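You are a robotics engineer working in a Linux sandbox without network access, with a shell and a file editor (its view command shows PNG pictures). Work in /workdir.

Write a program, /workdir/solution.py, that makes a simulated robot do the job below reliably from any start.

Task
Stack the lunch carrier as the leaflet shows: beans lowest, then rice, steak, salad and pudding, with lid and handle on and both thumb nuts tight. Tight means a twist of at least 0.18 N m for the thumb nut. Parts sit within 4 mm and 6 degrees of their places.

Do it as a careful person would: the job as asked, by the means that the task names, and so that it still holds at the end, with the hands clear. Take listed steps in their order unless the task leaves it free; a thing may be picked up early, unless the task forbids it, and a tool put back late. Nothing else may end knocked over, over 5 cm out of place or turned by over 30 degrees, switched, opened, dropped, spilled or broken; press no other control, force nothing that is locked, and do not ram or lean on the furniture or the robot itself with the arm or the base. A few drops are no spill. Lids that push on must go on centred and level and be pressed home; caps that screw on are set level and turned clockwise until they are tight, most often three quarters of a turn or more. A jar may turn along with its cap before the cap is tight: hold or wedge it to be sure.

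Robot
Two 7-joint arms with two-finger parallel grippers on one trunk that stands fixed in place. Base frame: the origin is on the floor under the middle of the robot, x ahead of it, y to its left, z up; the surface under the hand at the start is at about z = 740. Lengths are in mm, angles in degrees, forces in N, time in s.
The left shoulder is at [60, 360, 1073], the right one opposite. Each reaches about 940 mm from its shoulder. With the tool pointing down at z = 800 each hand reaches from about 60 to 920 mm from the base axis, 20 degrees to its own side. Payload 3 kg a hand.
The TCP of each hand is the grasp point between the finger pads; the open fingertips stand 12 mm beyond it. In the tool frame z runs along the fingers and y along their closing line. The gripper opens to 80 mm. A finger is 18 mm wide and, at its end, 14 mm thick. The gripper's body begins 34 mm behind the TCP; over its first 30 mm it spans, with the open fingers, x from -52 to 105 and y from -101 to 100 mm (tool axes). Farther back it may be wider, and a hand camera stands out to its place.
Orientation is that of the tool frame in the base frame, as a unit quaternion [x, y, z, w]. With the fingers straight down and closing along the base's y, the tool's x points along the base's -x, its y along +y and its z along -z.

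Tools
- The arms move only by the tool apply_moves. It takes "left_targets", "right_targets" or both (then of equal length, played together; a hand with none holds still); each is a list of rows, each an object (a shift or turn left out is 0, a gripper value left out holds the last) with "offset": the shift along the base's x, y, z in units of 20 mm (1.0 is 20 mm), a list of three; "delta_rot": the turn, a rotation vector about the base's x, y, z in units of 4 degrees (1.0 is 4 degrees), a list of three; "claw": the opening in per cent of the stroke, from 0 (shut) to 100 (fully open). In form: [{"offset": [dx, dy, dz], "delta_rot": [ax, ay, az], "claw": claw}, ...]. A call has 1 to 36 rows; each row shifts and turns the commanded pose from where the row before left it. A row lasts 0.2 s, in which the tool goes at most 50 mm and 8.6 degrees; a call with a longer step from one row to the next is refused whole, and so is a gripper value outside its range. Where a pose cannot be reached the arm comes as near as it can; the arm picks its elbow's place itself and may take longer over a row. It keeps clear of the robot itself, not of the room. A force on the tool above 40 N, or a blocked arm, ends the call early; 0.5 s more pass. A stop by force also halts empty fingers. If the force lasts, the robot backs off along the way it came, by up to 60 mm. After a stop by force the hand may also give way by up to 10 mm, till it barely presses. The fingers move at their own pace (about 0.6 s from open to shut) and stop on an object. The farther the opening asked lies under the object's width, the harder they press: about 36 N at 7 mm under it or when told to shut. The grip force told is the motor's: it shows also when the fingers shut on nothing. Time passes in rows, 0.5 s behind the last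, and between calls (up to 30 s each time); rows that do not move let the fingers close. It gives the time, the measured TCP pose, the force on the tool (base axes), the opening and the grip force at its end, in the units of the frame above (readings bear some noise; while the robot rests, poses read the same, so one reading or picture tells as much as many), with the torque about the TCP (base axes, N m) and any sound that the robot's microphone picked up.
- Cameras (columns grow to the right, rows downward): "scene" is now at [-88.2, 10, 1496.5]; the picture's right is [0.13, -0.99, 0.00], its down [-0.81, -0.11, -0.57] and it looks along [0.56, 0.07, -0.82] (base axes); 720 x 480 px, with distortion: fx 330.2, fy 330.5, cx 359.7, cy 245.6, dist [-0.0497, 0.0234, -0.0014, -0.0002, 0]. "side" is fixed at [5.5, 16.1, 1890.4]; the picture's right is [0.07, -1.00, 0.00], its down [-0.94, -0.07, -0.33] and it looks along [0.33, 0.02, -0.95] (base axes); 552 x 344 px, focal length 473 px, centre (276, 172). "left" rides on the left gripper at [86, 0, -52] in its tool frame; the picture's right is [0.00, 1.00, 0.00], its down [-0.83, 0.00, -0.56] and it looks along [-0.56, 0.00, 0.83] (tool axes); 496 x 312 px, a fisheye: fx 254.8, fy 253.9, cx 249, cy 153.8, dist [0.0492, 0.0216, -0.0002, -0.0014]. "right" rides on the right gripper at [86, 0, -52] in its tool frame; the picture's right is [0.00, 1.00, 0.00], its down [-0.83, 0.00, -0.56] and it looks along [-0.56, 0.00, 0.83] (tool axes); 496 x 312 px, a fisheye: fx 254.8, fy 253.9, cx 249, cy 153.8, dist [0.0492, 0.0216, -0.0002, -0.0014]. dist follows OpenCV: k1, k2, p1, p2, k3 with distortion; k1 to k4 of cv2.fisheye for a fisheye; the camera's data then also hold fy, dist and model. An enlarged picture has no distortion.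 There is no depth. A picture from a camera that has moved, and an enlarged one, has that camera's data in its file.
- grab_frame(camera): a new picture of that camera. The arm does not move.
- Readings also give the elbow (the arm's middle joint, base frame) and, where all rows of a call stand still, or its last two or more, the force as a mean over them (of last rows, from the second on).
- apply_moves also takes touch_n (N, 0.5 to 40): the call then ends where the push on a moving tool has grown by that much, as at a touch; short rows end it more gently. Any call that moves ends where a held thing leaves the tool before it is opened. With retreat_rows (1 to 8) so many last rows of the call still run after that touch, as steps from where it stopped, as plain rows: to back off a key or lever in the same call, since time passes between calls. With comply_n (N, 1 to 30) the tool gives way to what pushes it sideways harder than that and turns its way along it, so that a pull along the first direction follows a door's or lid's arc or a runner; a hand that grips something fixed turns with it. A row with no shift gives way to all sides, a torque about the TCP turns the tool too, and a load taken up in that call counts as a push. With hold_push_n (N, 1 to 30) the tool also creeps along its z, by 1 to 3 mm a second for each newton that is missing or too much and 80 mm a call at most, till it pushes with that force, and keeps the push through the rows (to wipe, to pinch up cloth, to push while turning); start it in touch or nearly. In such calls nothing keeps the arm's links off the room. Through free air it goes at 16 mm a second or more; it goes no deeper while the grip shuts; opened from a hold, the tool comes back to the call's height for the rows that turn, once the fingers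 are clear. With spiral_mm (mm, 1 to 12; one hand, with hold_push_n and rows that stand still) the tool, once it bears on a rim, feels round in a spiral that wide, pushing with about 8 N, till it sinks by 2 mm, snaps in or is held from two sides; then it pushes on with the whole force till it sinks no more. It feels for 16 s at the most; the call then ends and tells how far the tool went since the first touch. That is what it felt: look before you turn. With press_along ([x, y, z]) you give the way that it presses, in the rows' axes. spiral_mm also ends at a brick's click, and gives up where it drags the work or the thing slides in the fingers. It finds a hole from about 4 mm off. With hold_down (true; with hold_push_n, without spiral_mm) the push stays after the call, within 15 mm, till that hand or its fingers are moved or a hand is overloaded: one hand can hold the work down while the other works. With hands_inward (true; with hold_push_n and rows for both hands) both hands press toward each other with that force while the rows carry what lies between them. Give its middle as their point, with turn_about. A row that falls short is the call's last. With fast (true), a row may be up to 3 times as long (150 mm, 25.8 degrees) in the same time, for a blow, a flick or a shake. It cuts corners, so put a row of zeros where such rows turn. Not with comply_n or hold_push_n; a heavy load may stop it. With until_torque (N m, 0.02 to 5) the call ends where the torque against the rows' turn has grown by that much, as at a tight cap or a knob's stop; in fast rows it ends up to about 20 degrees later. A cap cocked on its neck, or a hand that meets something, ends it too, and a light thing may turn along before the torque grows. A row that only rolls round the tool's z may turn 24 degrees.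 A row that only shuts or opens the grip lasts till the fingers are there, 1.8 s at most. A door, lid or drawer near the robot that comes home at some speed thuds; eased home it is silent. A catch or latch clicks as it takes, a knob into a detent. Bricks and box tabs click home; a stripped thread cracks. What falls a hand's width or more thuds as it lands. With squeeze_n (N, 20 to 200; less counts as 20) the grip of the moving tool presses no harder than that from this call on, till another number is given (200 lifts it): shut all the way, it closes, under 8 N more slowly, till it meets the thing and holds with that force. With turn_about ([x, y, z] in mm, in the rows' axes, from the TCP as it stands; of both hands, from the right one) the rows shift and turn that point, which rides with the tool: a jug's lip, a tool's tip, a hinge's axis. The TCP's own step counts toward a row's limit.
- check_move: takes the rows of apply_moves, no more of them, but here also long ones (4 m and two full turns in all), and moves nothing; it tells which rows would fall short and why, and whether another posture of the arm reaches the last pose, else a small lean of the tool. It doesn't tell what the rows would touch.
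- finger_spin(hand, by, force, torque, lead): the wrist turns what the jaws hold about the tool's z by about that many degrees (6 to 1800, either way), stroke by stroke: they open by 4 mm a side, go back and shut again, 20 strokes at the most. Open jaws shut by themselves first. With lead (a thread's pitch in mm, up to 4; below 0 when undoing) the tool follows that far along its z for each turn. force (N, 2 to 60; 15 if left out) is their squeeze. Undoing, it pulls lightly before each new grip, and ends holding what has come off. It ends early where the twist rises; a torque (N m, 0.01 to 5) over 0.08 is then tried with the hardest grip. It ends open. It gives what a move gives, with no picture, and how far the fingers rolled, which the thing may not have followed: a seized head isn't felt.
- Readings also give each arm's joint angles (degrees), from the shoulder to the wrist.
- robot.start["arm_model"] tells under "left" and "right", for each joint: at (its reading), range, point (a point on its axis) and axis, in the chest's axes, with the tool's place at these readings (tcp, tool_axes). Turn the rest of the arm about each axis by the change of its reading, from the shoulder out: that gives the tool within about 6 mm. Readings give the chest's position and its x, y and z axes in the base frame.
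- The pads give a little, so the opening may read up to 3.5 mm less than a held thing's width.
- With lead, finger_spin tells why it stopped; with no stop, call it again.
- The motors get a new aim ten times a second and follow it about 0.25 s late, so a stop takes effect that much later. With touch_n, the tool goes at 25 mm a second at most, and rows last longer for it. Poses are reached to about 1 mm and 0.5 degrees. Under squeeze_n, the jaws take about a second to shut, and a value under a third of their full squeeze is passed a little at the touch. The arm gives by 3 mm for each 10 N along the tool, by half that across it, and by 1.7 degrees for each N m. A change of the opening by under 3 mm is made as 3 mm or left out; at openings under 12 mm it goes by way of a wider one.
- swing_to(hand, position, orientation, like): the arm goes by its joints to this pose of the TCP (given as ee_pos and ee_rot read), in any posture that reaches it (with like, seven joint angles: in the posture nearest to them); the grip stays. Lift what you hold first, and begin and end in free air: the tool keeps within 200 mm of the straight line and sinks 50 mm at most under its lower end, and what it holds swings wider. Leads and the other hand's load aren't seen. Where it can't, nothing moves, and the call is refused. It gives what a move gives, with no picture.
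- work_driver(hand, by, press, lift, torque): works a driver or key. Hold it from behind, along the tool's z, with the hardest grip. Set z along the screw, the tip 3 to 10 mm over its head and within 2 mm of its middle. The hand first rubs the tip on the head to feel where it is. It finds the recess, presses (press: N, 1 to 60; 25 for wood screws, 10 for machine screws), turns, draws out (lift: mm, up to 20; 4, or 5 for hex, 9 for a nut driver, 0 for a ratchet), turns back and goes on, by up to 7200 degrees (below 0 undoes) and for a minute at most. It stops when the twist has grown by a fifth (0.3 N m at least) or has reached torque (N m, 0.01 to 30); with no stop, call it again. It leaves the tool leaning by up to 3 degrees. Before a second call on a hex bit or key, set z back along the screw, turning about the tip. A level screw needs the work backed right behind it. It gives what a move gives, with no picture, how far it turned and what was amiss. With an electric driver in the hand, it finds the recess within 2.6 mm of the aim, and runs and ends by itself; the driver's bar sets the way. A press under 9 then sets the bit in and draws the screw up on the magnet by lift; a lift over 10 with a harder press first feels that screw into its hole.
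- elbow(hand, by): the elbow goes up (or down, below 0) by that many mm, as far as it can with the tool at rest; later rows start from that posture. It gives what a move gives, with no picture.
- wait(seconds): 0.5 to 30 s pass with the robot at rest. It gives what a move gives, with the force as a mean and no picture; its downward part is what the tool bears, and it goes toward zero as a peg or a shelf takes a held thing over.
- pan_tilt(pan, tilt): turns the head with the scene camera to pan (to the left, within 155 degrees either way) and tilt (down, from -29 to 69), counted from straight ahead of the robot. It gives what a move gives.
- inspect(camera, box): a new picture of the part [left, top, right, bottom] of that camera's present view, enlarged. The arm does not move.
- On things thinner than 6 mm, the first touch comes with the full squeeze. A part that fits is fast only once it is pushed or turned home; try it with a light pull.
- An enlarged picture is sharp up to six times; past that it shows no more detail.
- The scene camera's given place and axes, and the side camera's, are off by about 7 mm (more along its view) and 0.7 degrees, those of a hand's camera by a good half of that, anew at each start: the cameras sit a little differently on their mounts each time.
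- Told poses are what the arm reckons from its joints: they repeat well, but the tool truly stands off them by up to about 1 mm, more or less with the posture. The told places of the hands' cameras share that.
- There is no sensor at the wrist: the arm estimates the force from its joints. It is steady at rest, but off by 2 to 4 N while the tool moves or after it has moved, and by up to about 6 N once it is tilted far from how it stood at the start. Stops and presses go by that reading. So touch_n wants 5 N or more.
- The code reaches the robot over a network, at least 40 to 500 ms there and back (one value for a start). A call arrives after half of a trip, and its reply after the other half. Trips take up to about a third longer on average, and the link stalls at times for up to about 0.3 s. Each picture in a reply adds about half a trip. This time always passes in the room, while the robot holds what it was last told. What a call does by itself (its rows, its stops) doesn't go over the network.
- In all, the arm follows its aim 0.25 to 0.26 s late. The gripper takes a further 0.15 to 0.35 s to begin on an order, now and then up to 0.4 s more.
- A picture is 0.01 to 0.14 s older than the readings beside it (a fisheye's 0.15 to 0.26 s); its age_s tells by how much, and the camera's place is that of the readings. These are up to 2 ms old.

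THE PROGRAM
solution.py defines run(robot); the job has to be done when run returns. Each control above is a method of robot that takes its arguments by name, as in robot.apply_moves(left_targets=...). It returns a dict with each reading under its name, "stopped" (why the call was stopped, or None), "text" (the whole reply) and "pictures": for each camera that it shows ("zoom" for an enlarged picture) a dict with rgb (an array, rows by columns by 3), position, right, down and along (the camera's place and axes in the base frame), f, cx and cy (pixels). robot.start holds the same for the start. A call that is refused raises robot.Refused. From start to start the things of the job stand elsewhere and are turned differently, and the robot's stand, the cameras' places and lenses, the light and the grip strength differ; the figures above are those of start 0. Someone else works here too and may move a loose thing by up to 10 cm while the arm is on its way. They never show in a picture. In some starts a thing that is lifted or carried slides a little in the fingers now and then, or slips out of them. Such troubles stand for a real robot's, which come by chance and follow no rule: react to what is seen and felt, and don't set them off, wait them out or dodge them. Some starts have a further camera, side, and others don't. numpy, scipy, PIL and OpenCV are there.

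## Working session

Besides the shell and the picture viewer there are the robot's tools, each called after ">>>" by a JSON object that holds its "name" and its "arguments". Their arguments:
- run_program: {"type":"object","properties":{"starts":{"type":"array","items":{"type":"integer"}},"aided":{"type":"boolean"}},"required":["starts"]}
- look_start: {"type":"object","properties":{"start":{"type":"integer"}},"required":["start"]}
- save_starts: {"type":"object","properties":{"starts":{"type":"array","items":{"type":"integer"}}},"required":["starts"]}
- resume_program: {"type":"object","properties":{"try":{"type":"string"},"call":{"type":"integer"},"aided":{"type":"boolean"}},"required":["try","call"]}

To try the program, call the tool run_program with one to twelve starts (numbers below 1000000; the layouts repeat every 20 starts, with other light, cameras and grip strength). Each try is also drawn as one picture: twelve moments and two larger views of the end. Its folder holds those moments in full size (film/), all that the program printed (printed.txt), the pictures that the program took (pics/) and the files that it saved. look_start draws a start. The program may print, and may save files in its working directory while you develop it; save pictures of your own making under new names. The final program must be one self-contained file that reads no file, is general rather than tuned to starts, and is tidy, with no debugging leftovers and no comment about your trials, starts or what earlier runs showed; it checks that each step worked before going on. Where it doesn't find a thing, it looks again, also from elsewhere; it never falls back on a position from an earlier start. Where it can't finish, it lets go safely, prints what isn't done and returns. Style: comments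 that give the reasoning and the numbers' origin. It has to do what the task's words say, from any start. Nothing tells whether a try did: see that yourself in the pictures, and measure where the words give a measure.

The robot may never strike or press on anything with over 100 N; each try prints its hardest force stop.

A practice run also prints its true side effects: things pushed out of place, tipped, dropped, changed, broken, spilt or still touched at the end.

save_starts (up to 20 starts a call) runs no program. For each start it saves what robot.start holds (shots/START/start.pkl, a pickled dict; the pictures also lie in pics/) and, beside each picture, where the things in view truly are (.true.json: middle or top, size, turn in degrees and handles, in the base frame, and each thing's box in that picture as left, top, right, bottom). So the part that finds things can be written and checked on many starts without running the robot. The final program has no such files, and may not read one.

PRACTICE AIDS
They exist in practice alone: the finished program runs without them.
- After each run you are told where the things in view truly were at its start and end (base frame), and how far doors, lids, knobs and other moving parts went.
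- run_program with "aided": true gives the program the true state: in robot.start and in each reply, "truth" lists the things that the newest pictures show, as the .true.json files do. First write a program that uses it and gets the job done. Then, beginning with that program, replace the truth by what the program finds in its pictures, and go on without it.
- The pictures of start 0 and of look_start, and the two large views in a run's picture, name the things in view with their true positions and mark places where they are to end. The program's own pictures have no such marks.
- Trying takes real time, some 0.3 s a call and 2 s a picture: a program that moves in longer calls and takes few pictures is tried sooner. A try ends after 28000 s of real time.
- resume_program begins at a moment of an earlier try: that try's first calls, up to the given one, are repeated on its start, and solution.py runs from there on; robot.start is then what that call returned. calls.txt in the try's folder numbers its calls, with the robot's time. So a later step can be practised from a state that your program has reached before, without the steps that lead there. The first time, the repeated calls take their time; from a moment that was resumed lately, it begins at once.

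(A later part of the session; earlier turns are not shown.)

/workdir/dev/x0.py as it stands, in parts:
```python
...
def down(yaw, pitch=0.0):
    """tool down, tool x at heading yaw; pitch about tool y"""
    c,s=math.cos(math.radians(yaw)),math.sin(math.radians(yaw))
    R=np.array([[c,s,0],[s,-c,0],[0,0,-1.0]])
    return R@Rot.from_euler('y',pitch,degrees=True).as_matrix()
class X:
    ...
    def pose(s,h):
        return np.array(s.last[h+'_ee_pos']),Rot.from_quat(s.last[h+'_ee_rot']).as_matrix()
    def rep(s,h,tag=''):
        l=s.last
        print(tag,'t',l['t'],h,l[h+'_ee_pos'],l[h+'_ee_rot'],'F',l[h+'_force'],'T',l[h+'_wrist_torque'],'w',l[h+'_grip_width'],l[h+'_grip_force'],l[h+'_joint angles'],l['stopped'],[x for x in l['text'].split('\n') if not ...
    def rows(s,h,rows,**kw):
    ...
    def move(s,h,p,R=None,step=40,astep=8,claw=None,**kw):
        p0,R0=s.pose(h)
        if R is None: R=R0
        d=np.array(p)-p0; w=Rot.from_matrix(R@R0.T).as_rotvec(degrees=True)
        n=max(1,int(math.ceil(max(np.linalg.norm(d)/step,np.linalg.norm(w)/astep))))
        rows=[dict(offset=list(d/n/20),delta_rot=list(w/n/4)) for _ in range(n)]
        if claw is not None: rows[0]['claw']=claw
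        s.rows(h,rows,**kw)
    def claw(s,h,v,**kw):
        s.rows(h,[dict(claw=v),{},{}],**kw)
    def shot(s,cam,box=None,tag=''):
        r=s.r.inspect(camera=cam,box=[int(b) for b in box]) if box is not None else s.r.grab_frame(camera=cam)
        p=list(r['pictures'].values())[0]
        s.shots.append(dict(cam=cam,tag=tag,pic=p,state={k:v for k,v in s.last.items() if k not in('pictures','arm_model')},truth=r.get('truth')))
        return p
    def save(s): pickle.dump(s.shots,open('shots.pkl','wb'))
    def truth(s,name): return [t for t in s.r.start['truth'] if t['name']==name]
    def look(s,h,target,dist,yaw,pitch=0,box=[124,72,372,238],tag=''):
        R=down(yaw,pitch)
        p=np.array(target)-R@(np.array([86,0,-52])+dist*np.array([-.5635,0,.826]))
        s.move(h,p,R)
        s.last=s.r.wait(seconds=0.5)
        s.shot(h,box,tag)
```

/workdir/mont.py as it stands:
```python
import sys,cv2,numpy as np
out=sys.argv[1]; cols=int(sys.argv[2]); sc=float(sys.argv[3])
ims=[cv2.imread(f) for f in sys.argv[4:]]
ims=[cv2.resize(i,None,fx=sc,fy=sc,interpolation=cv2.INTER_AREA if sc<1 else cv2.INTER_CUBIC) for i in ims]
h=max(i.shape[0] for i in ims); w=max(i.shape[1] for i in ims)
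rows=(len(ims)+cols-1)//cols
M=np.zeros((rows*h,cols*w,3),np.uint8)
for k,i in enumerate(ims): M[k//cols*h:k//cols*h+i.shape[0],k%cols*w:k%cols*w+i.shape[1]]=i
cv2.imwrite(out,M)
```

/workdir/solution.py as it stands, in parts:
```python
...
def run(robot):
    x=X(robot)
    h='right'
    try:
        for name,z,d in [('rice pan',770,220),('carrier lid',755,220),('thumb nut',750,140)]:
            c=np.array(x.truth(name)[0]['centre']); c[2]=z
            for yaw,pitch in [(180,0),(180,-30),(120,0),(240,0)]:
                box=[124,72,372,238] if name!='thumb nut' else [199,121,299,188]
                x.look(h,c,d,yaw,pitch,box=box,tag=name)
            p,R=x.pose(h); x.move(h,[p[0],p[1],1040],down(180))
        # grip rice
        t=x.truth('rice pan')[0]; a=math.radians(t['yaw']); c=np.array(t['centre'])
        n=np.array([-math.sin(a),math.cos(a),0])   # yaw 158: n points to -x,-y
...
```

View /workdir/pics/a.png

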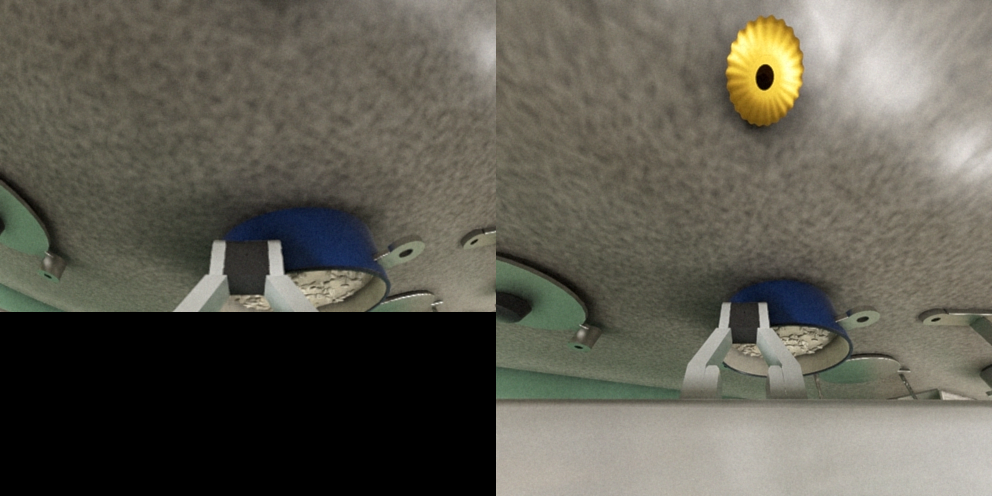

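```bash
cd /workdir; cat dev/x0.py > solution.py; cat >> solution.py <<'E'
def run(robot):
    x=X(robot)
    h='right'
    try:
        t=x.truth('rice pan')[0]; a=math.radians(t['yaw']); c=np.array(t['centre'])
        n=np.array([-math.sin(a),math.cos(a),0])   # yaw 158: n points to -x,-y
        g=c+54*n
        x.move(h,[g[0],g[1],900],down(t['yaw']),claw=30)
        x.move(h,[g[0],g[1],800],down(t['yaw']))
        x.shot(h,[0,0,496,312],tag='pre')
        x.move(h,[g[0],g[1],770],step=2,touch_n=5)
        x.shot(h,[0,0,496,312],tag='touch')
        p,R=x.pose(h)
        x.move(h,p+[0,0,3])
        x.claw(h,0)
        x.shot(h,[0,0,496,312],tag='gripped')
        p,R=x.pose(h)
        x.move(h,p+[0,0,60],step=10)
        x.last=robot.wait(seconds=1); x.rep(h)
        x.shot(h,tag='lifted'); x.shot(h,[0,0,496,312],tag='lifted')
        x.shot('scene',[420,160,510,230],tag='lifted')
        print([t for t in x.last['truth'] if t['name']=='rice pan'])
        x.move(h,p+[0,0,250],step=30)
        x.last=robot.wait(seconds=1); x.rep(h)
        x.shot(h,[0,0,496,312],tag='lifted')
        print([t for t in x.last['truth'] if t['name']=='rice pan'])
        x.last=robot.wait(seconds=20); x.rep(h)
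        x.shot(h,[0,0,496,312],tag='lifted')
        print([t for t in x.last['truth'] if t['name']=='rice pan'])
        # left hand looks at things
        h='left'
        f=x.truth('carrier frame')[0]; a=math.radians(f['yaw']); c=np.array(f['centre']); u=np.array([math.cos(a),math.sin(a),0])
        tip=c+70*u; tip[2]=984
        for yaw in (180,130,230):
            x.look(h,tip,150,yaw,0,box=[209,124,289,184],tag='tip')
        x.shot(h,[0,0,496,312],tag='frame')
        c=np.array(x.truth('carrying handle')[0]['centre'])
        x.move(h,[459,60,1040],down(180))
        for yaw in (180,130,210):
            x.look(h,c,200,yaw,0,tag='handle')
    finally: x.save()
E
```

```text
(no output)
```

>>> {"name": "run_program", "arguments": {"starts": [3], "aided": true}}

```text
start 3: the program ran to its end; ended at 70 s after 38 calls; force stops 0; side effects: marmita rice is still touched; picture: runs/004_start3/film.png
truly, at the start (base frame, mm): carrier frame middle [637.0, 13.0, 862.0], turned 113.0 degrees; bean pan middle [518.0, 463.0, 761.0], turned -96.0 degrees; rice pan middle [555.0, -188.0, 761.0], turned 158.0 degrees; steak pan middle [302.0, -63.0, 761.0], turned 90.0 degrees; salad pan middle [318.0, 333.0, 761.0], turned -75.0 degrees; pudding pan middle [512.0, 229.0, 761.0], turned -56.0 degrees; carrier lid middle [630.0, -420.0, 752.0], turned -126.0 degrees; carrying handle middle [459.0, 23.0, 762.0], turned -66.0 degrees; thumb nut middle [410.0, -284.0, 747.0], turned -100.0 degrees; thumb nut middle [339.0, -336.0, 747.0], turned -96.0 degrees; carrier leaflet middle [755.0, 451.0, 873.0], turned -94.0 degrees
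truly, at the end (base frame, mm): carrier frame middle [637.0, 13.0, 862.0], turned 113.0 degrees; bean pan middle [518.0, 463.0, 761.0], turned -96.0 degrees; rice pan middle [553.0, -188.0, 1005.0], turned 163.0 degrees; steak pan middle [302.0, -63.0, 761.0], turned 90.0 degrees; salad pan middle [318.0, 333.0, 761.0], turned -75.0 degrees; pudding pan middle [512.0, 229.0, 761.0], turned -56.0 degrees; carrier lid middle [630.0, -420.0, 752.0], turned -126.0 degrees; carrying handle middle [459.0, 23.0, 762.0], turned -66.0 degrees; thumb nut middle [410.0, -284.0, 747.0], turned -100.0 degrees; thumb nut middle [339.0, -336.0, 747.0], turned -96.0 degrees
00.0, 842.0]}]
 t 18.6 right [534.2, -238.3, 1028.9] [0.187, 0.982, 0.003, -0.001] F [1.9, -0.4, -4.0] T [-0.13, 0.19, -0.14] w 4.3 24.5 [6.6, -7.2, 7.5, 133.4, 1.6, 53.7, 34.8] None ["right joints allow a turn about the tool's z of: [80.0, -240.0]"]
 t 20.5 right [534.1, -238.2, 1028.9] [0.187, 0.982, 0.003, 0.0] F [1.9, -0.2, -3.5] T [-0.13, 0.2, -0.12] w 4.3 23.7 [6.7, -7.1, 7.5, 133.4, 1.6, 53.6, 34.8] None []
[{'name': 'rice pan', 'centre': [553.0, -188.0, 1005.0], 'size': [162.0, 111.0, 42.0], 'yaw': 163.0, 'tilt': 1, 'foot_top_z': [983.0, 1027.0]}]
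 t 41.8 right [534.1, -238.2, 1028.9] [0.187, 0.982, 0.003, 0.0] F [2.0, -0.1, -3.6] T [-0.13, 0.2, -0.12] w 4.3 24.0 [6.7, -7.1, 7.5, 133.4, 1.6, 53.6, 34.8] None []
[{'name': 'rice pan', 'centre': [553.0, -188.0, 1005.0], 'size': [162.0, 111.0, 42.0], 'yaw': 163.0, 'tilt': 1, 'foot_top_z': [983.0, 1027.0]}]
 t 43.5 left [610.8, 77.6, 1055.5] [0.0, 1.0, 0.001, -0.001] F [1.3, 0.5, -1.2] T [-0.07, 0.13, 0.01] w 80.0 0.0 [21.0, 13.1, 6.7, 103.7, -1.8, 63.3, 28.3] None ["left joints allow a turn about the tool's z of: [240.0, -90.0]"]
 t 47.6 left [611.1, 75.7, 1056.3] [0.424, 0.906, 0.001, 0.0] F [-1.9, -0.2, -1.2] T [0.11, -0.34, -0.05] w 80.0 0.1 [16.9, 13.3, 11.3, 103.6, -3.0, 63.3, -20.9] None ["left joints allow a turn about the tool's z of: [190.0, -140.0]"]
 t 53.0 left [611.6, 78.5, 1056.7] [-0.422, 0.907, -0.002, -0.001] F [1.3, -0.2, -0.8] T [-0.07, 0.09, 0.0] w 80.0 0.0 [24.5, 12.9, 2.7, 103.9, -0.4, 63.1, 77.2] None ["left joints allow a turn about the tool's z of: [290.0, -40.0]"]
 t 57.5 left [458.0, 60.5, 1039.2] [0.002, 1.0, 0.001, 0.003] F [0.4, -0.4, -0.5] T [-0.12, 0.01, -0.05] w 80.0 0.0 [28.0, -6.5, 8.9, 131.0, 1.0, 55.2, 36.0] None ["left joints allow a turn about the tool's z of: [240.0, -80.0]"]
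 t 59.3 left [432.4, 22.5, 876.1] [-0.004, 1.0, -0.001, -0.002] F [-0.8, 0.2, -0.5] T [-0.06, -0.05, 0.02] w 80.0 0.0 [30.5, 11.6, 11.3, 137.0, -3.8, 31.8, 45.3] None ["left joints allow a turn about the tool's z of: [290.0, -80.0]"]
 t 63.6 left [442.1, 43.8, 875.2] [0.423, 0.906, 0.001, -0.001] F [-0.6, -0.4, -1.0] T [-0.08, 0.01, 0.02] w 80.0 0.0 [22.5, 11.1, 16.6, 138.2, -6.1, 31.4, -6.1] None ["left joints allow a turn about the tool's z of: [240.0, -130.0]"]
 t 68.5 left [435.3, 9.5, 874.9] [-0.261, 0.965, 0.002, 0.0] F [0.1, -0.1, -0.7] T [-0.02, -0.01, -0.09] w 80.0 0.2 [35.3, 13.0, 7.6, 134.8, -3.5, 32.5, 75.8] None ["left joints allow a turn about the tool's z of: [320.0, -50.0]"]
```

```bash
cd /workdir; R=$(ls -d runs/* | tail -1); echo $R; cut -c1-330 $R/printed.txt | head -24; P=$R/pics; python3 mont.py pics/a.png 3 1 $(ls $P/*zoom.png | head -7) $(ls $P/*right.png | tail -1); python3 mont.py pics/b.png 4 0.8 $(ls $P/*zoom.png | tail -7)
```

```text
runs/004_start3
 t 1.8 right [534.4, -237.6, 900.3] [0.193, 0.981, -0.003, 0.0] F [1.9, -2.2, 0.8] T [0.19, 0.1, 0.03] w 23.8 0.0 [7.3, 6.5, 7.1, 139.1, -2.0, 34.5, 38.2] None ["right joints allow a turn about the tool's z of: [80.0, -250.0]"]
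 t 3.2 right [534.9, -238.1, 799.5] [0.187, 0.982, 0.003, 0.001] F [0.5, -0.5, -0.6] T [0.06, -0.05, -0.06] w 23.8 0.1 [8.2, 21.3, 5.4, 138.5, -4.9, 20.1, 39.4] None ["right joints allow a turn about the tool's z of: [130.0, -290.0]"]
 t 7.2 right [534.9, -238.1, 776.5] [0.187, 0.982, 0.003, 0.002] F [1.2, -1.2, 0.8] T [0.15, -0.04, 0.07] w 23.8 0.0 [8.9, 25.0, 4.5, 137.7, -5.6, 17.2, 39.9] stopped in row 14 (right hand): the force on the tool changed by as much as was asked; the commanded pose now lies on the row's line, as far along as the tool got ["right 
 t 8.8 right [534.8, -238.1, 779.7] [0.187, 0.982, 0.003, 0.002] F [1.6, 0.0, -0.1] T [0.07, 0.03, -0.13] w 23.8 0.0 [8.8, 24.5, 4.6, 137.8, -5.5, 17.5, 39.9] None ["right joints allow a turn about the tool's z of: [130.0, -290.0]"]
 t 10.6 right [534.8, -238.1, 779.6] [0.188, 0.982, 0.002, 0.001] F [2.3, 0.4, -0.4] T [-0.01, 0.11, -0.17] w 4.3 24.2 [9.1, 24.5, 4.4, 137.8, -5.7, 17.7, 40.1] None ["right joints allow a turn about the tool's z of: [130.0, -290.0]"]
 t 13.1 right [535.1, -239.0, 839.7] [0.187, 0.982, 0.003, -0.001] F [2.3, 0.4, -4.5] T [-0.23, 0.23, -0.06] w 4.3 24.1 [7.4, 15.1, 6.4, 139.3, -3.1, 25.7, 38.0] None ["right joints allow a turn about the tool's z of: [120.0, -290.0]"]
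 t 14.9 right [535.2, -238.9, 839.6] [0.187, 0.982, 0.003, 0.0] F [2.2, 0.3, -4.3] T [-0.21, 0.22, -0.05] w 4.3 24.4 [7.4, 15.1, 6.4, 139.3, -3.1, 25.6, 38.0] None []
[{'name': 'rice pan', 'centre': [554.0, -189.0, 821.0], 'size': [162.0, 111.0, 42.0], 'yaw': 159.0, 'tilt': 0, 'foot_top_z': [800.0, 842.0]}]
 t 18.6 right [534.2, -238.3, 1028.9] [0.187, 0.982, 0.003, -0.001] F [1.9, -0.4, -4.0] T [-0.13, 0.19, -0.14] w 4.3 24.5 [6.6, -7.2, 7.5, 133.4, 1.6, 53.7, 34.8] None ["right joints allow a turn about the tool's z of: [80.0, -240.0]"]
 t 20.5 right [534.1, -238.2, 1028.9] [0.187, 0.982, 0.003, 0.0] F [1.9, -0.2, -3.5] T [-0.13, 0.2, -0.12] w 4.3 23.7 [6.7, -7.1, 7.5, 133.4, 1.6, 53.6, 34.8] None []
[{'name': 'rice pan', 'centre': [553.0, -188.0, 1005.0], 'size': [162.0, 111.0, 42.0], 'yaw': 163.0, 'tilt': 1, 'foot_top_z': [983.0, 1027.0]}]
 t 41.8 right [534.1, -238.2, 1028.9] [0.187, 0.982, 0.003, 0.0] F [2.0, -0.1, -3.6] T [-0.13, 0.2, -0.12] w 4.3 24.0 [6.7, -7.1, 7.5, 133.4, 1.6, 53.6, 34.8] None []
[{'name': 'rice pan', 'centre': [553.0, -188.0, 1005.0], 'size': [162.0, 111.0, 42.0], 'yaw': 163.0, 'tilt': 1, 'foot_top_z': [983.0, 1027.0]}]
 t 43.5 left [610.8, 77.6, 1055.5] [0.0, 1.0, 0.001, -0.001] F [1.3, 0.5, -1.2] T [-0.07, 0.13, 0.01] w 80.0 0.0 [21.0, 13.1, 6.7, 103.7, -1.8, 63.3, 28.3] None ["left joints allow a turn about the tool's z of: [240.0, -90.0]"]
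 t 47.6 left [611.1, 75.7, 1056.3] [0.424, 0.906, 0.001, 0.0] F [-1.9, -0.2, -1.2] T [0.11, -0.34, -0.05] w 80.0 0.1 [16.9, 13.3, 11.3, 103.6, -3.0, 63.3, -20.9] None ["left joints allow a turn about the tool's z of: [190.0, -140.0]"]
 t 53.0 left [611.6, 78.5, 1056.7] [-0.422, 0.907, -0.002, -0.001] F [1.3, -0.2, -0.8] T [-0.07, 0.09, 0.0] w 80.0 0.0 [24.5, 12.9, 2.7, 103.9, -0.4, 63.1, 77.2] None ["left joints allow a turn about the tool's z of: [290.0, -40.0]"]
 t 57.5 left [458.0, 60.5, 1039.2] [0.002, 1.0, 0.001, 0.003] F [0.4, -0.4, -0.5] T [-0.12, 0.01, -0.05] w 80.0 0.0 [28.0, -6.5, 8.9, 131.0, 1.0, 55.2, 36.0] None ["left joints allow a turn about the tool's z of: [240.0, -80.0]"]
 t 59.3 left [432.4, 22.5, 876.1] [-0.004, 1.0, -0.001, -0.002] F [-0.8, 0.2, -0.5] T [-0.06, -0.05, 0.02] w 80.0 0.0 [30.5, 11.6, 11.3, 137.0, -3.8, 31.8, 45.3] None ["left joints allow a turn about the tool's z of: [290.0, -80.0]"]
 t 63.6 left [442.1, 43.8, 875.2] [0.423, 0.906, 0.001, -0.001] F [-0.6, -0.4, -1.0] T [-0.08, 0.01, 0.02] w 80.0 0.0 [22.5, 11.1, 16.6, 138.2, -6.1, 31.4, -6.1] None ["left joints allow a turn about the tool's z of: [240.0, -130.0]"]
 t 68.5 left [435.3, 9.5, 874.9] [-0.261, 0.965, 0.002, 0.0] F [0.1, -0.1, -0.7] T [-0.02, -0.01, -0.09] w 80.0 0.2 [35.3, 13.0, 7.6, 134.8, -3.5, 32.5, 75.8] None ["left joints allow a turn about the tool's z of: [320.0, -50.0]"]
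```

View /workdir/pics/a.png

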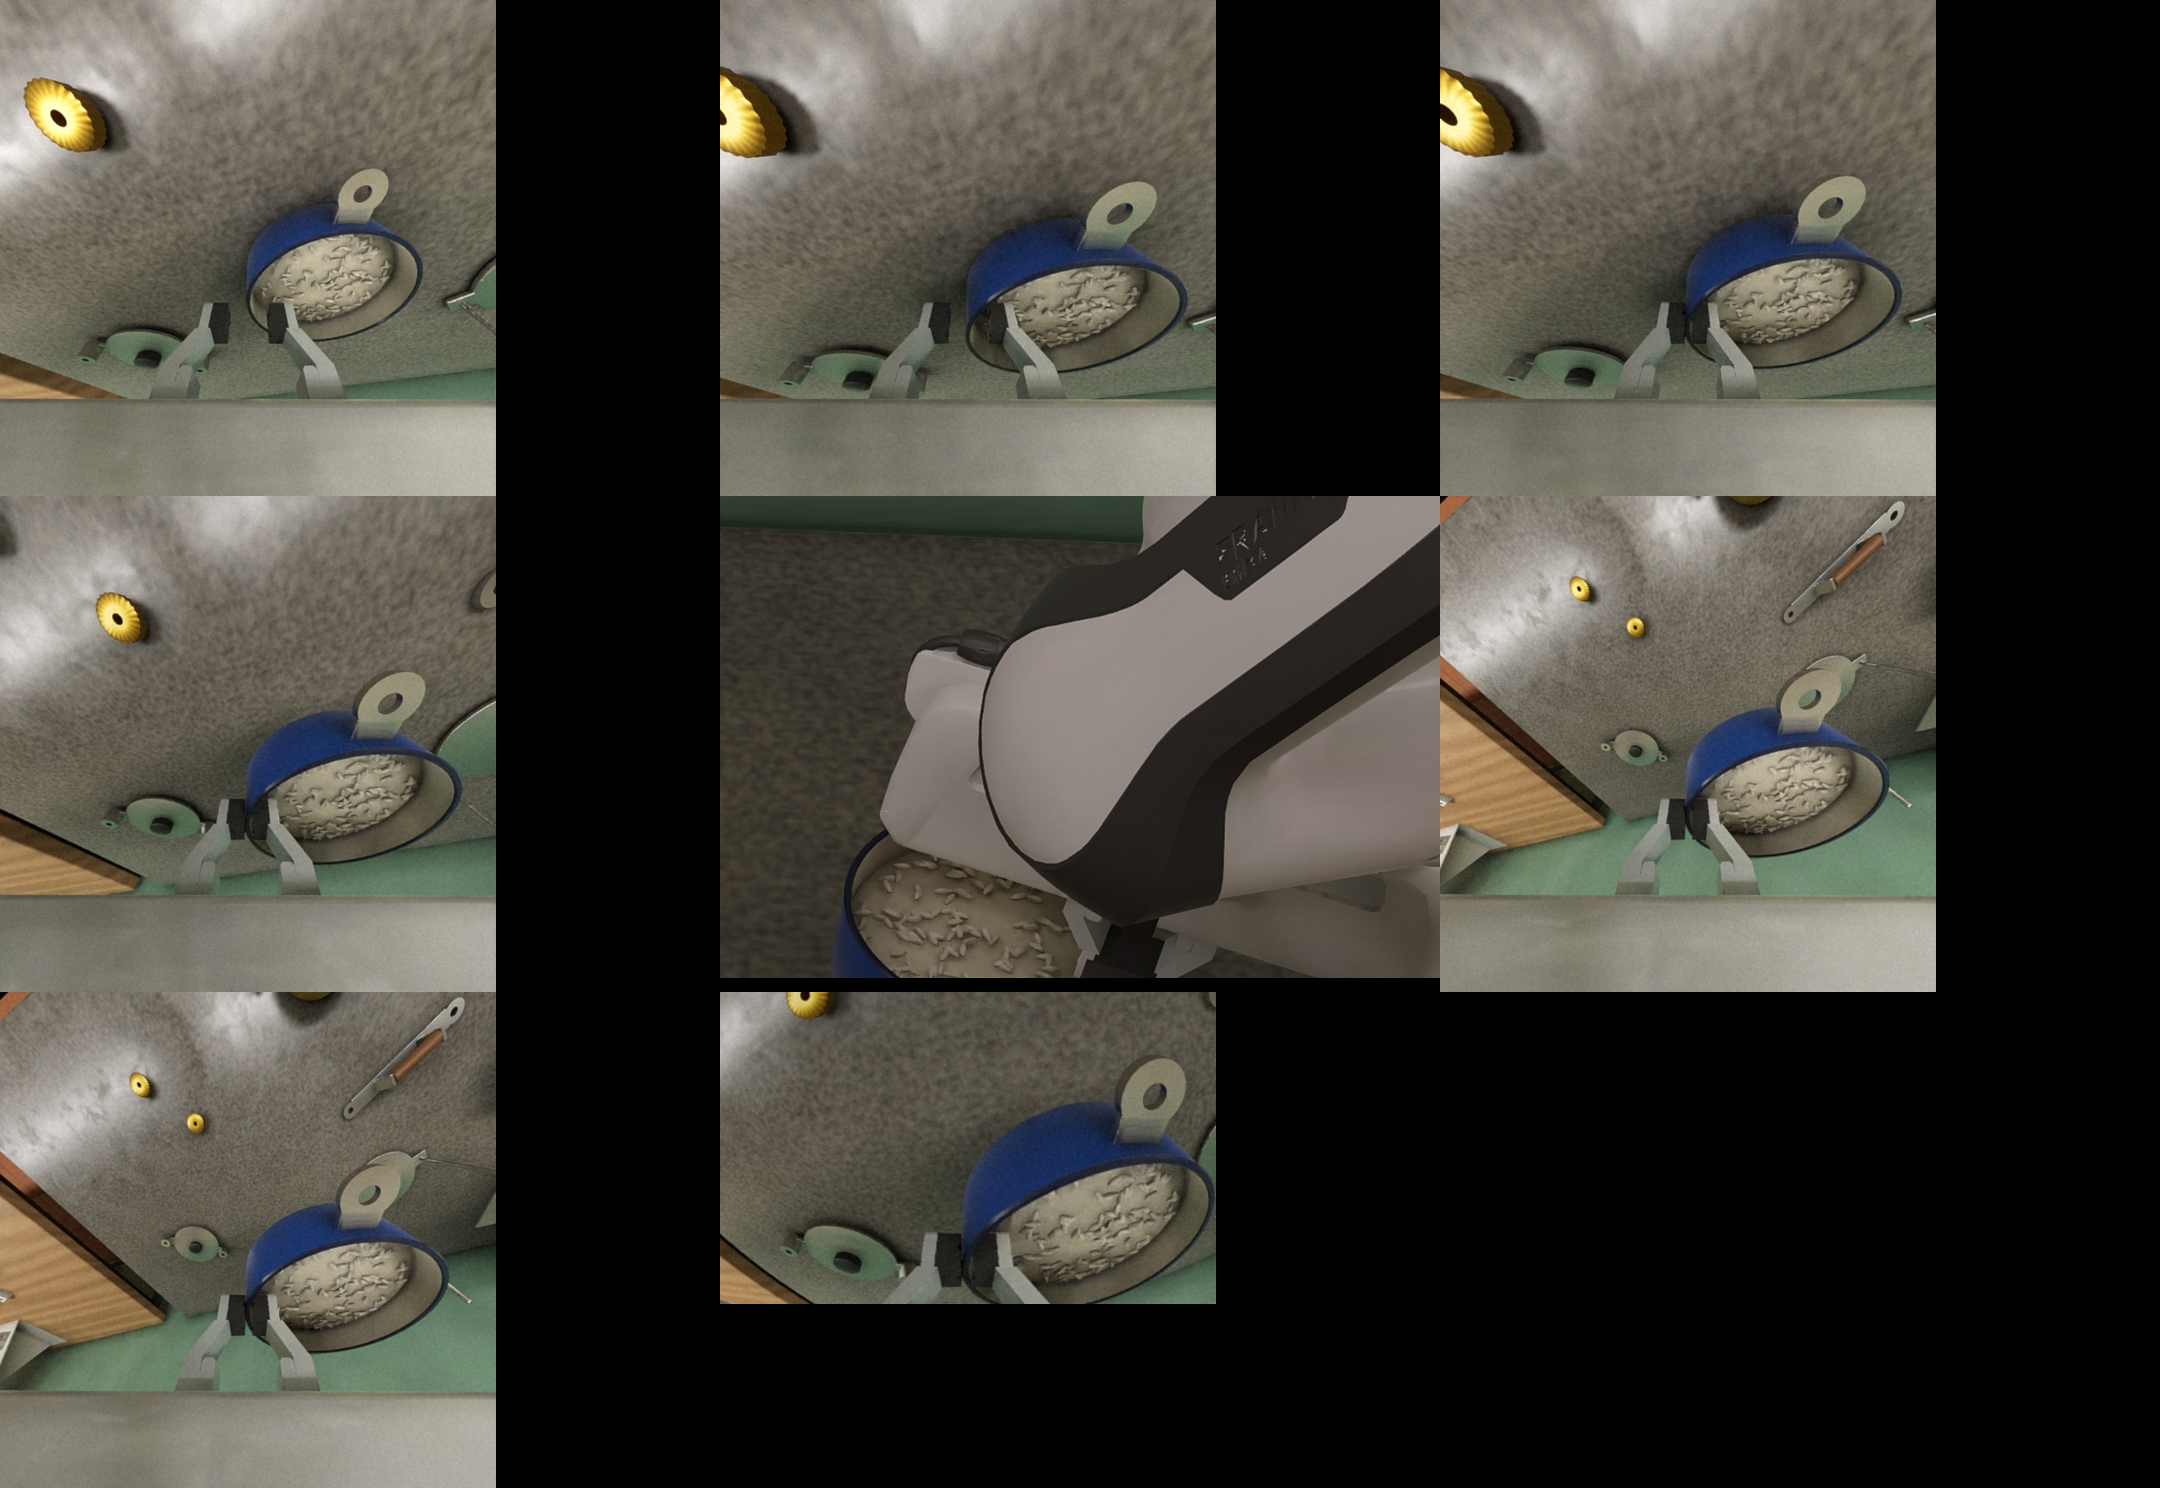

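View /workdir/pics/b.png

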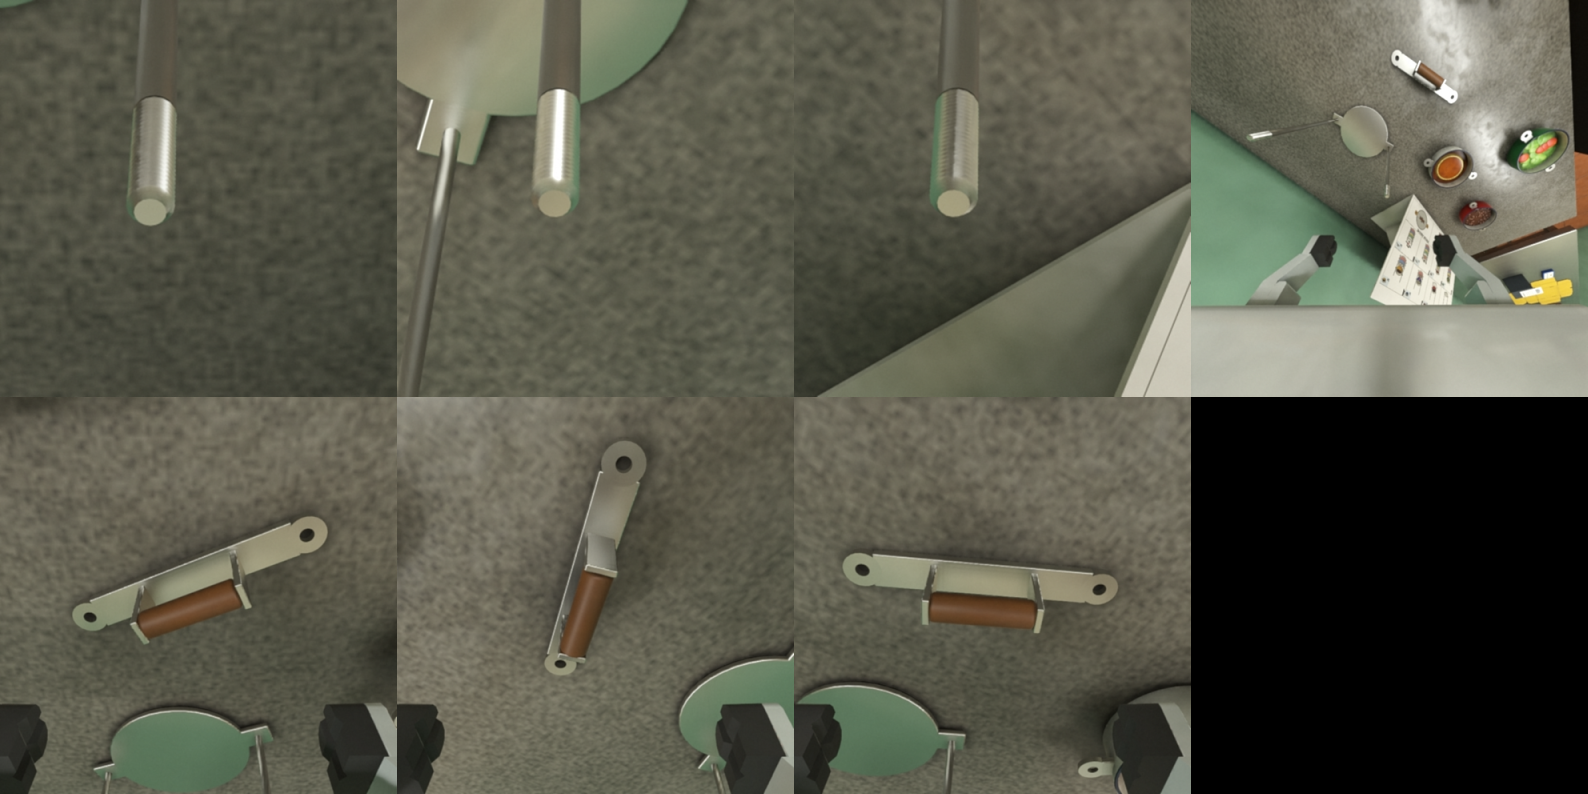

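```bash
cd /workdir; cat dev/x0.py > solution.py; cat >> solution.py <<'E'
def wrap(a): return (a+180)%360-180
def uv(a): return np.array([math.cos(math.radians(a)),math.sin(math.radians(a)),0])
PARK={'left':[300,600,1200],'right':[300,-600,1200]}
class Y(X):
    def rep(s,h,tag=''):
        l=s.last
        print(tag,'t',l['t'],h[0],l[h+'_ee_pos'],'F',l[h+'_force'],'T',l[h+'_wrist_torque'],'w',l[h+'_grip_width'],l[h+'_grip_force'],[round(q) for q in l[h+'_joint angles']],(l['stopped'] or '')[:60],[x[:200] for x in l['text'].split('\n') if not x.startswith(('t:','left_','right_','chest','head','stopped')) and 'allow a turn' not in x])
    def yaw(s,h):
        R=s.pose(h)[1]; a=math.degrees(math.atan2(R[1,0],R[0,0]))
        return s.lift(h,a,s.pose(h)[0])
    def lift(s,h,a,p):
        hd=math.degrees(math.atan2(p[1]-(360 if h=='left' else -360),p[0]-60))
        mid=135 if h=='left' else 225
        return hd+mid+wrap(a-hd-mid)
    def go(s,h,p,yaw,step=30,astep=7,**kw):
        y0=s.yaw(h); y1=s.lift(h,yaw,p); p0=s.pose(h)[0]
        n=int(abs(y1-y0)//120)+1
        for k in range(1,n+1): s.move(h,p0+(np.array(p)-p0)*k/n,down(y0+(y1-y0)*k/n),step=step,astep=astep,**kw)
    def now(s,name):
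        r=s.r.grab_frame(camera='side')
        T=[t for t in r['truth'] if t['name']==name]
        if not T:
            for c in ('left','right','scene'):
                T=[t for t in s.r.grab_frame(camera=c)['truth'] if t['name']==name]
                if T: break
        print('   truth',[(t['name'],t['centre'],t['yaw'],t['tilt'],t['foot_top_z']) for t in T]); return T
def stack(x,name,h,k):
    t=x.now(name)[0]; c=np.array(t['centre']); side=1 if h=='left' else -1
    f=x.truth('carrier frame')[0]; fc=np.array(f['centre']); 
    # pan at tool y*side; placed with pan toward +x
    ypl=90 if side==1 else 270
    opts=[t['yaw'],t['yaw']+180]
    yp=max(opts,key=lambda a: side*math.sin(math.radians(a)))
    g=c-side*54*uv(yp-90)
    x.go(h,[g[0],g[1],1100],yp,claw=25)
    x.go(h,[g[0],g[1],830],yp); x.shot(h,[0,0,496,312],tag=name+' hover')
    x.go(h,[g[0],g[1],780],yp,step=10)
    x.claw(h,0)
    x.go(h,[g[0],g[1],1070],yp,step=15); x.now(name)
    q=fc-side*54*uv(ypl-90)
    x.go(h,[q[0],q[1],1070],ypl,step=20,astep=4)
    x.go(h,[q[0],q[1],1005],ypl,step=10)
    for i in range(2):
        x.shot(h,[248,0,496,312] if side==1 else [0,0,248,312],tag=name+' held')
        t=x.now(name)[0]; f=x.now('carrier frame')[0]
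        p,R=x.pose(h); dy=wrap(2*(f['yaw']-t['yaw']))/2
        Rz=Rot.from_euler('z',dy,degrees=True).as_matrix()
        p2=np.array(f['centre'])+Rz@(p-np.array(t['centre'])); p2[2]=p[2]
        x.move(h,p2,Rz@R)
    p,R=x.pose(h)
    x.move(h,p-[0,0,25],step=2,touch_n=6)
    x.shot(h,[248,0,496,312] if side==1 else [0,0,248,312],tag=name+' on'); x.now(name); x.now('carrier frame')
    z=780+4+42*k
    if z+6<x.pose(h)[0][2]: x.move(h,[p[0],p[1],z+6],R,step=8)
    x.move(h,[p[0],p[1],z-30],R,step=2,touch_n=7)
    x.now(name)
    x.claw(h,25)
    x.now(name); x.now('carrier frame')
    x.move(h,[p[0],p[1],1100],R)
def run(robot):
    x=Y(robot)
    try:
        for h in PARK: x.go(h,PARK[h],180)
        x.shot('scene',tag='parked')
        for k,(name,h) in enumerate([('bean pan','left'),('rice pan','right'),('steak pan','left'),('salad pan','left'),('pudding pan','left')]):
            print('=====',name)
            stack(x,name,h,k)
            if k in (0,1,4): x.go(h,PARK[h],180)
        x.shot('scene',[300,170,420,280],tag='stack')
    finally: x.save()
E
```

```text
(no output)
```

>>> {"name": "run_program", "arguments": {"starts": [2], "aided": true}}

```text
start 2: the program ran to its end; ended at 203 s after 153 calls; force stops 0; side effects: none; picture: runs/005_start2/film.png
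truly, at the start (base frame, mm): carrier frame middle [455.0, 100.0, 862.0], turned -90.0 degrees; bean pan middle [554.0, 509.0, 761.0], turned -52.0 degrees; rice pan middle [619.0, -112.0, 761.0], turned -118.0 degrees; steak pan middle [306.0, 127.0, 761.0], turned -80.0 degrees; salad pan middle [356.0, 391.0, 761.0], turned 98.0 degrees; pudding pan middle [530.0, 290.0, 761.0], turned -60.0 degrees; carrier lid middle [635.0, -338.0, 752.0], turned -172.0 degrees; carrying handle middle [359.0, -154.0, 762.0], turned 13.0 degrees; thumb nut middle [342.0, -261.0, 747.0], turned 92.0 degrees; thumb nut middle [316.0, -377.0, 747.0], turned 79.0 degrees; carrier leaflet middle [769.0, 489.0, 873.0], turned -91.0 degrees
truly, at the end (base frame, mm): carrier frame middle [455.0, 100.0, 862.0], turned -90.0 degrees; bean pan middle [455.0, 99.0, 768.0], turned -90.0 degrees; rice pan middle [455.0, 101.0, 806.0], turned -90.0 degrees; steak pan middle [455.0, 100.0, 844.0], turned -90.0 degrees; salad pan middle [356.0, 391.0, 761.0], turned 98.0 degrees; pudding pan middle [530.0, 290.0, 761.0], turned -60.0 degrees; carrier lid middle [635.0, -338.0, 752.0], turned -172.0 degrees; carrying handle middle [359.0, -154.0, 762.0], turned 13.0 degrees; thumb nut middle [342.0, -261.0, 747.0], turned 92.0 degrees; thumb nut middle [316.0, -377.0, 747.0], turned 79.0 degrees
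98, 142, 90, 77, -99]  ['stops so far: 1']
 t 175.5 l [483.4, 261.9, 1070.1] F [-1.6, -1.6, 0.9] T [0.24, -0.05, -0.11] w 0.0 32.2 [-75, -73, 64, 134, 60, 96, -94]  ['stops so far: 1']
   truth [('pudding pan', [530.0, 290.0, 761.0], -60.0, 0, [740.0, 782.0])]
 t 178.2 l [401.2, 100.5, 1069.6] F [-0.5, -0.3, 0.6] T [0.06, -0.14, -0.18] w 0.0 32.8 [-53, -78, 64, 134, 62, 100, -102]  ['stops so far: 1']
 t 180.2 l [402.2, 99.4, 1005.5] F [-1.1, -0.1, 0.4] T [0.01, -0.19, 0.06] w 0.0 32.3 [-51, -81, 71, 139, 70, 95, -103]  ['stops so far: 1']
   truth [('pudding pan', [530.0, 290.0, 761.0], -60.0, 0, [740.0, 782.0])]
   truth [('carrier frame', [455.0, 100.0, 862.0], -90.0, 0, [740.0, 984.0])]
 t 182.2 l [247.9, -0.5, 1005.2] F [-0.8, -0.1, 1.1] T [0.09, -0.21, -0.23] w 0.0 32.8 [-21, -78, 70, 143, 67, 92, -107]  ['stops so far: 1']
   truth [('pudding pan', [530.0, 290.0, 761.0], -60.0, 0, [740.0, 782.0])]
   truth [('carrier frame', [455.0, 100.0, 862.0], -90.0, 0, [740.0, 984.0])]
 t 184.6 l [65.7, -10.8, 1005.4] F [-1.2, 0.0, 0.1] T [0.1, -0.15, -0.15] w 0.0 32.9 [16, -70, 66, 150, 60, 84, -108]  ['stops so far: 1']
 t 187.8 l [66.0, -11.0, 981.0] F [0.0, 0.4, 1.3] T [0.11, 0.01, -0.04] w 0.0 32.9 [15, -70, 70, 152, 63, 81, -108]  ['stops so far: 1']
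   truth [('pudding pan', [530.0, 290.0, 761.0], -60.0, 0, [740.0, 782.0])]
   truth [('carrier frame', [455.0, 100.0, 862.0], -90.0, 0, [740.0, 984.0])]
 t 189.4 l [66.0, -10.8, 957.8] F [-0.5, -0.5, 1.0] T [0.11, -0.24, -0.02] w 0.0 32.5 [15, -70, 74, 153, 66, 79, -109]  ['stops so far: 1']
 t 193.6 l [65.9, -10.1, 921.7] F [0.1, -0.7, 1.6] T [-0.06, -0.16, -0.25] w 0.0 32.3 [14, -69, 80, 154, 72, 75, -110]  ['stops so far: 1']
   truth [('pudding pan', [530.0, 290.0, 761.0], -60.0, 0, [740.0, 782.0])]
 t 195.3 l [66.0, -10.6, 921.7] F [-2.0, -0.4, 1.6] T [0.08, -0.35, -0.18] w 20.0 0.1 [14, -69, 80, 154, 71, 75, -110]  ['stops so far: 1']
   truth [('pudding pan', [530.0, 290.0, 761.0], -60.0, 0, [740.0, 782.0])]
   truth [('carrier frame', [455.0, 100.0, 862.0], -90.0, 0, [740.0, 984.0])]
 t 197.1 l [65.2, -9.7, 1100.5] F [-0.8, -0.1, -0.2] T [0.06, -0.19, -0.07] w 20.0 0.0 [14, -69, 54, 142, 50, 93, -106]  ['stops so far: 1']
 t 200.1 l [182.2, 293.8, 1149.4] F [-2.1, -0.5, 2.5] T [0.25, -0.34, -0.29] w 20.0 0.0 [-7, -88, 14, 160, 15, 108, -77]  ['stops so far: 1']
 t 203.1 l [300.5, 600.6, 1200.2] F [-0.8, -0.8, 0.5] T [-0.03, -0.23, -0.28] w 20.0 0.0 [-46, -40, 0, 136, 0, 84, -45]  ['stops so far: 1']
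```

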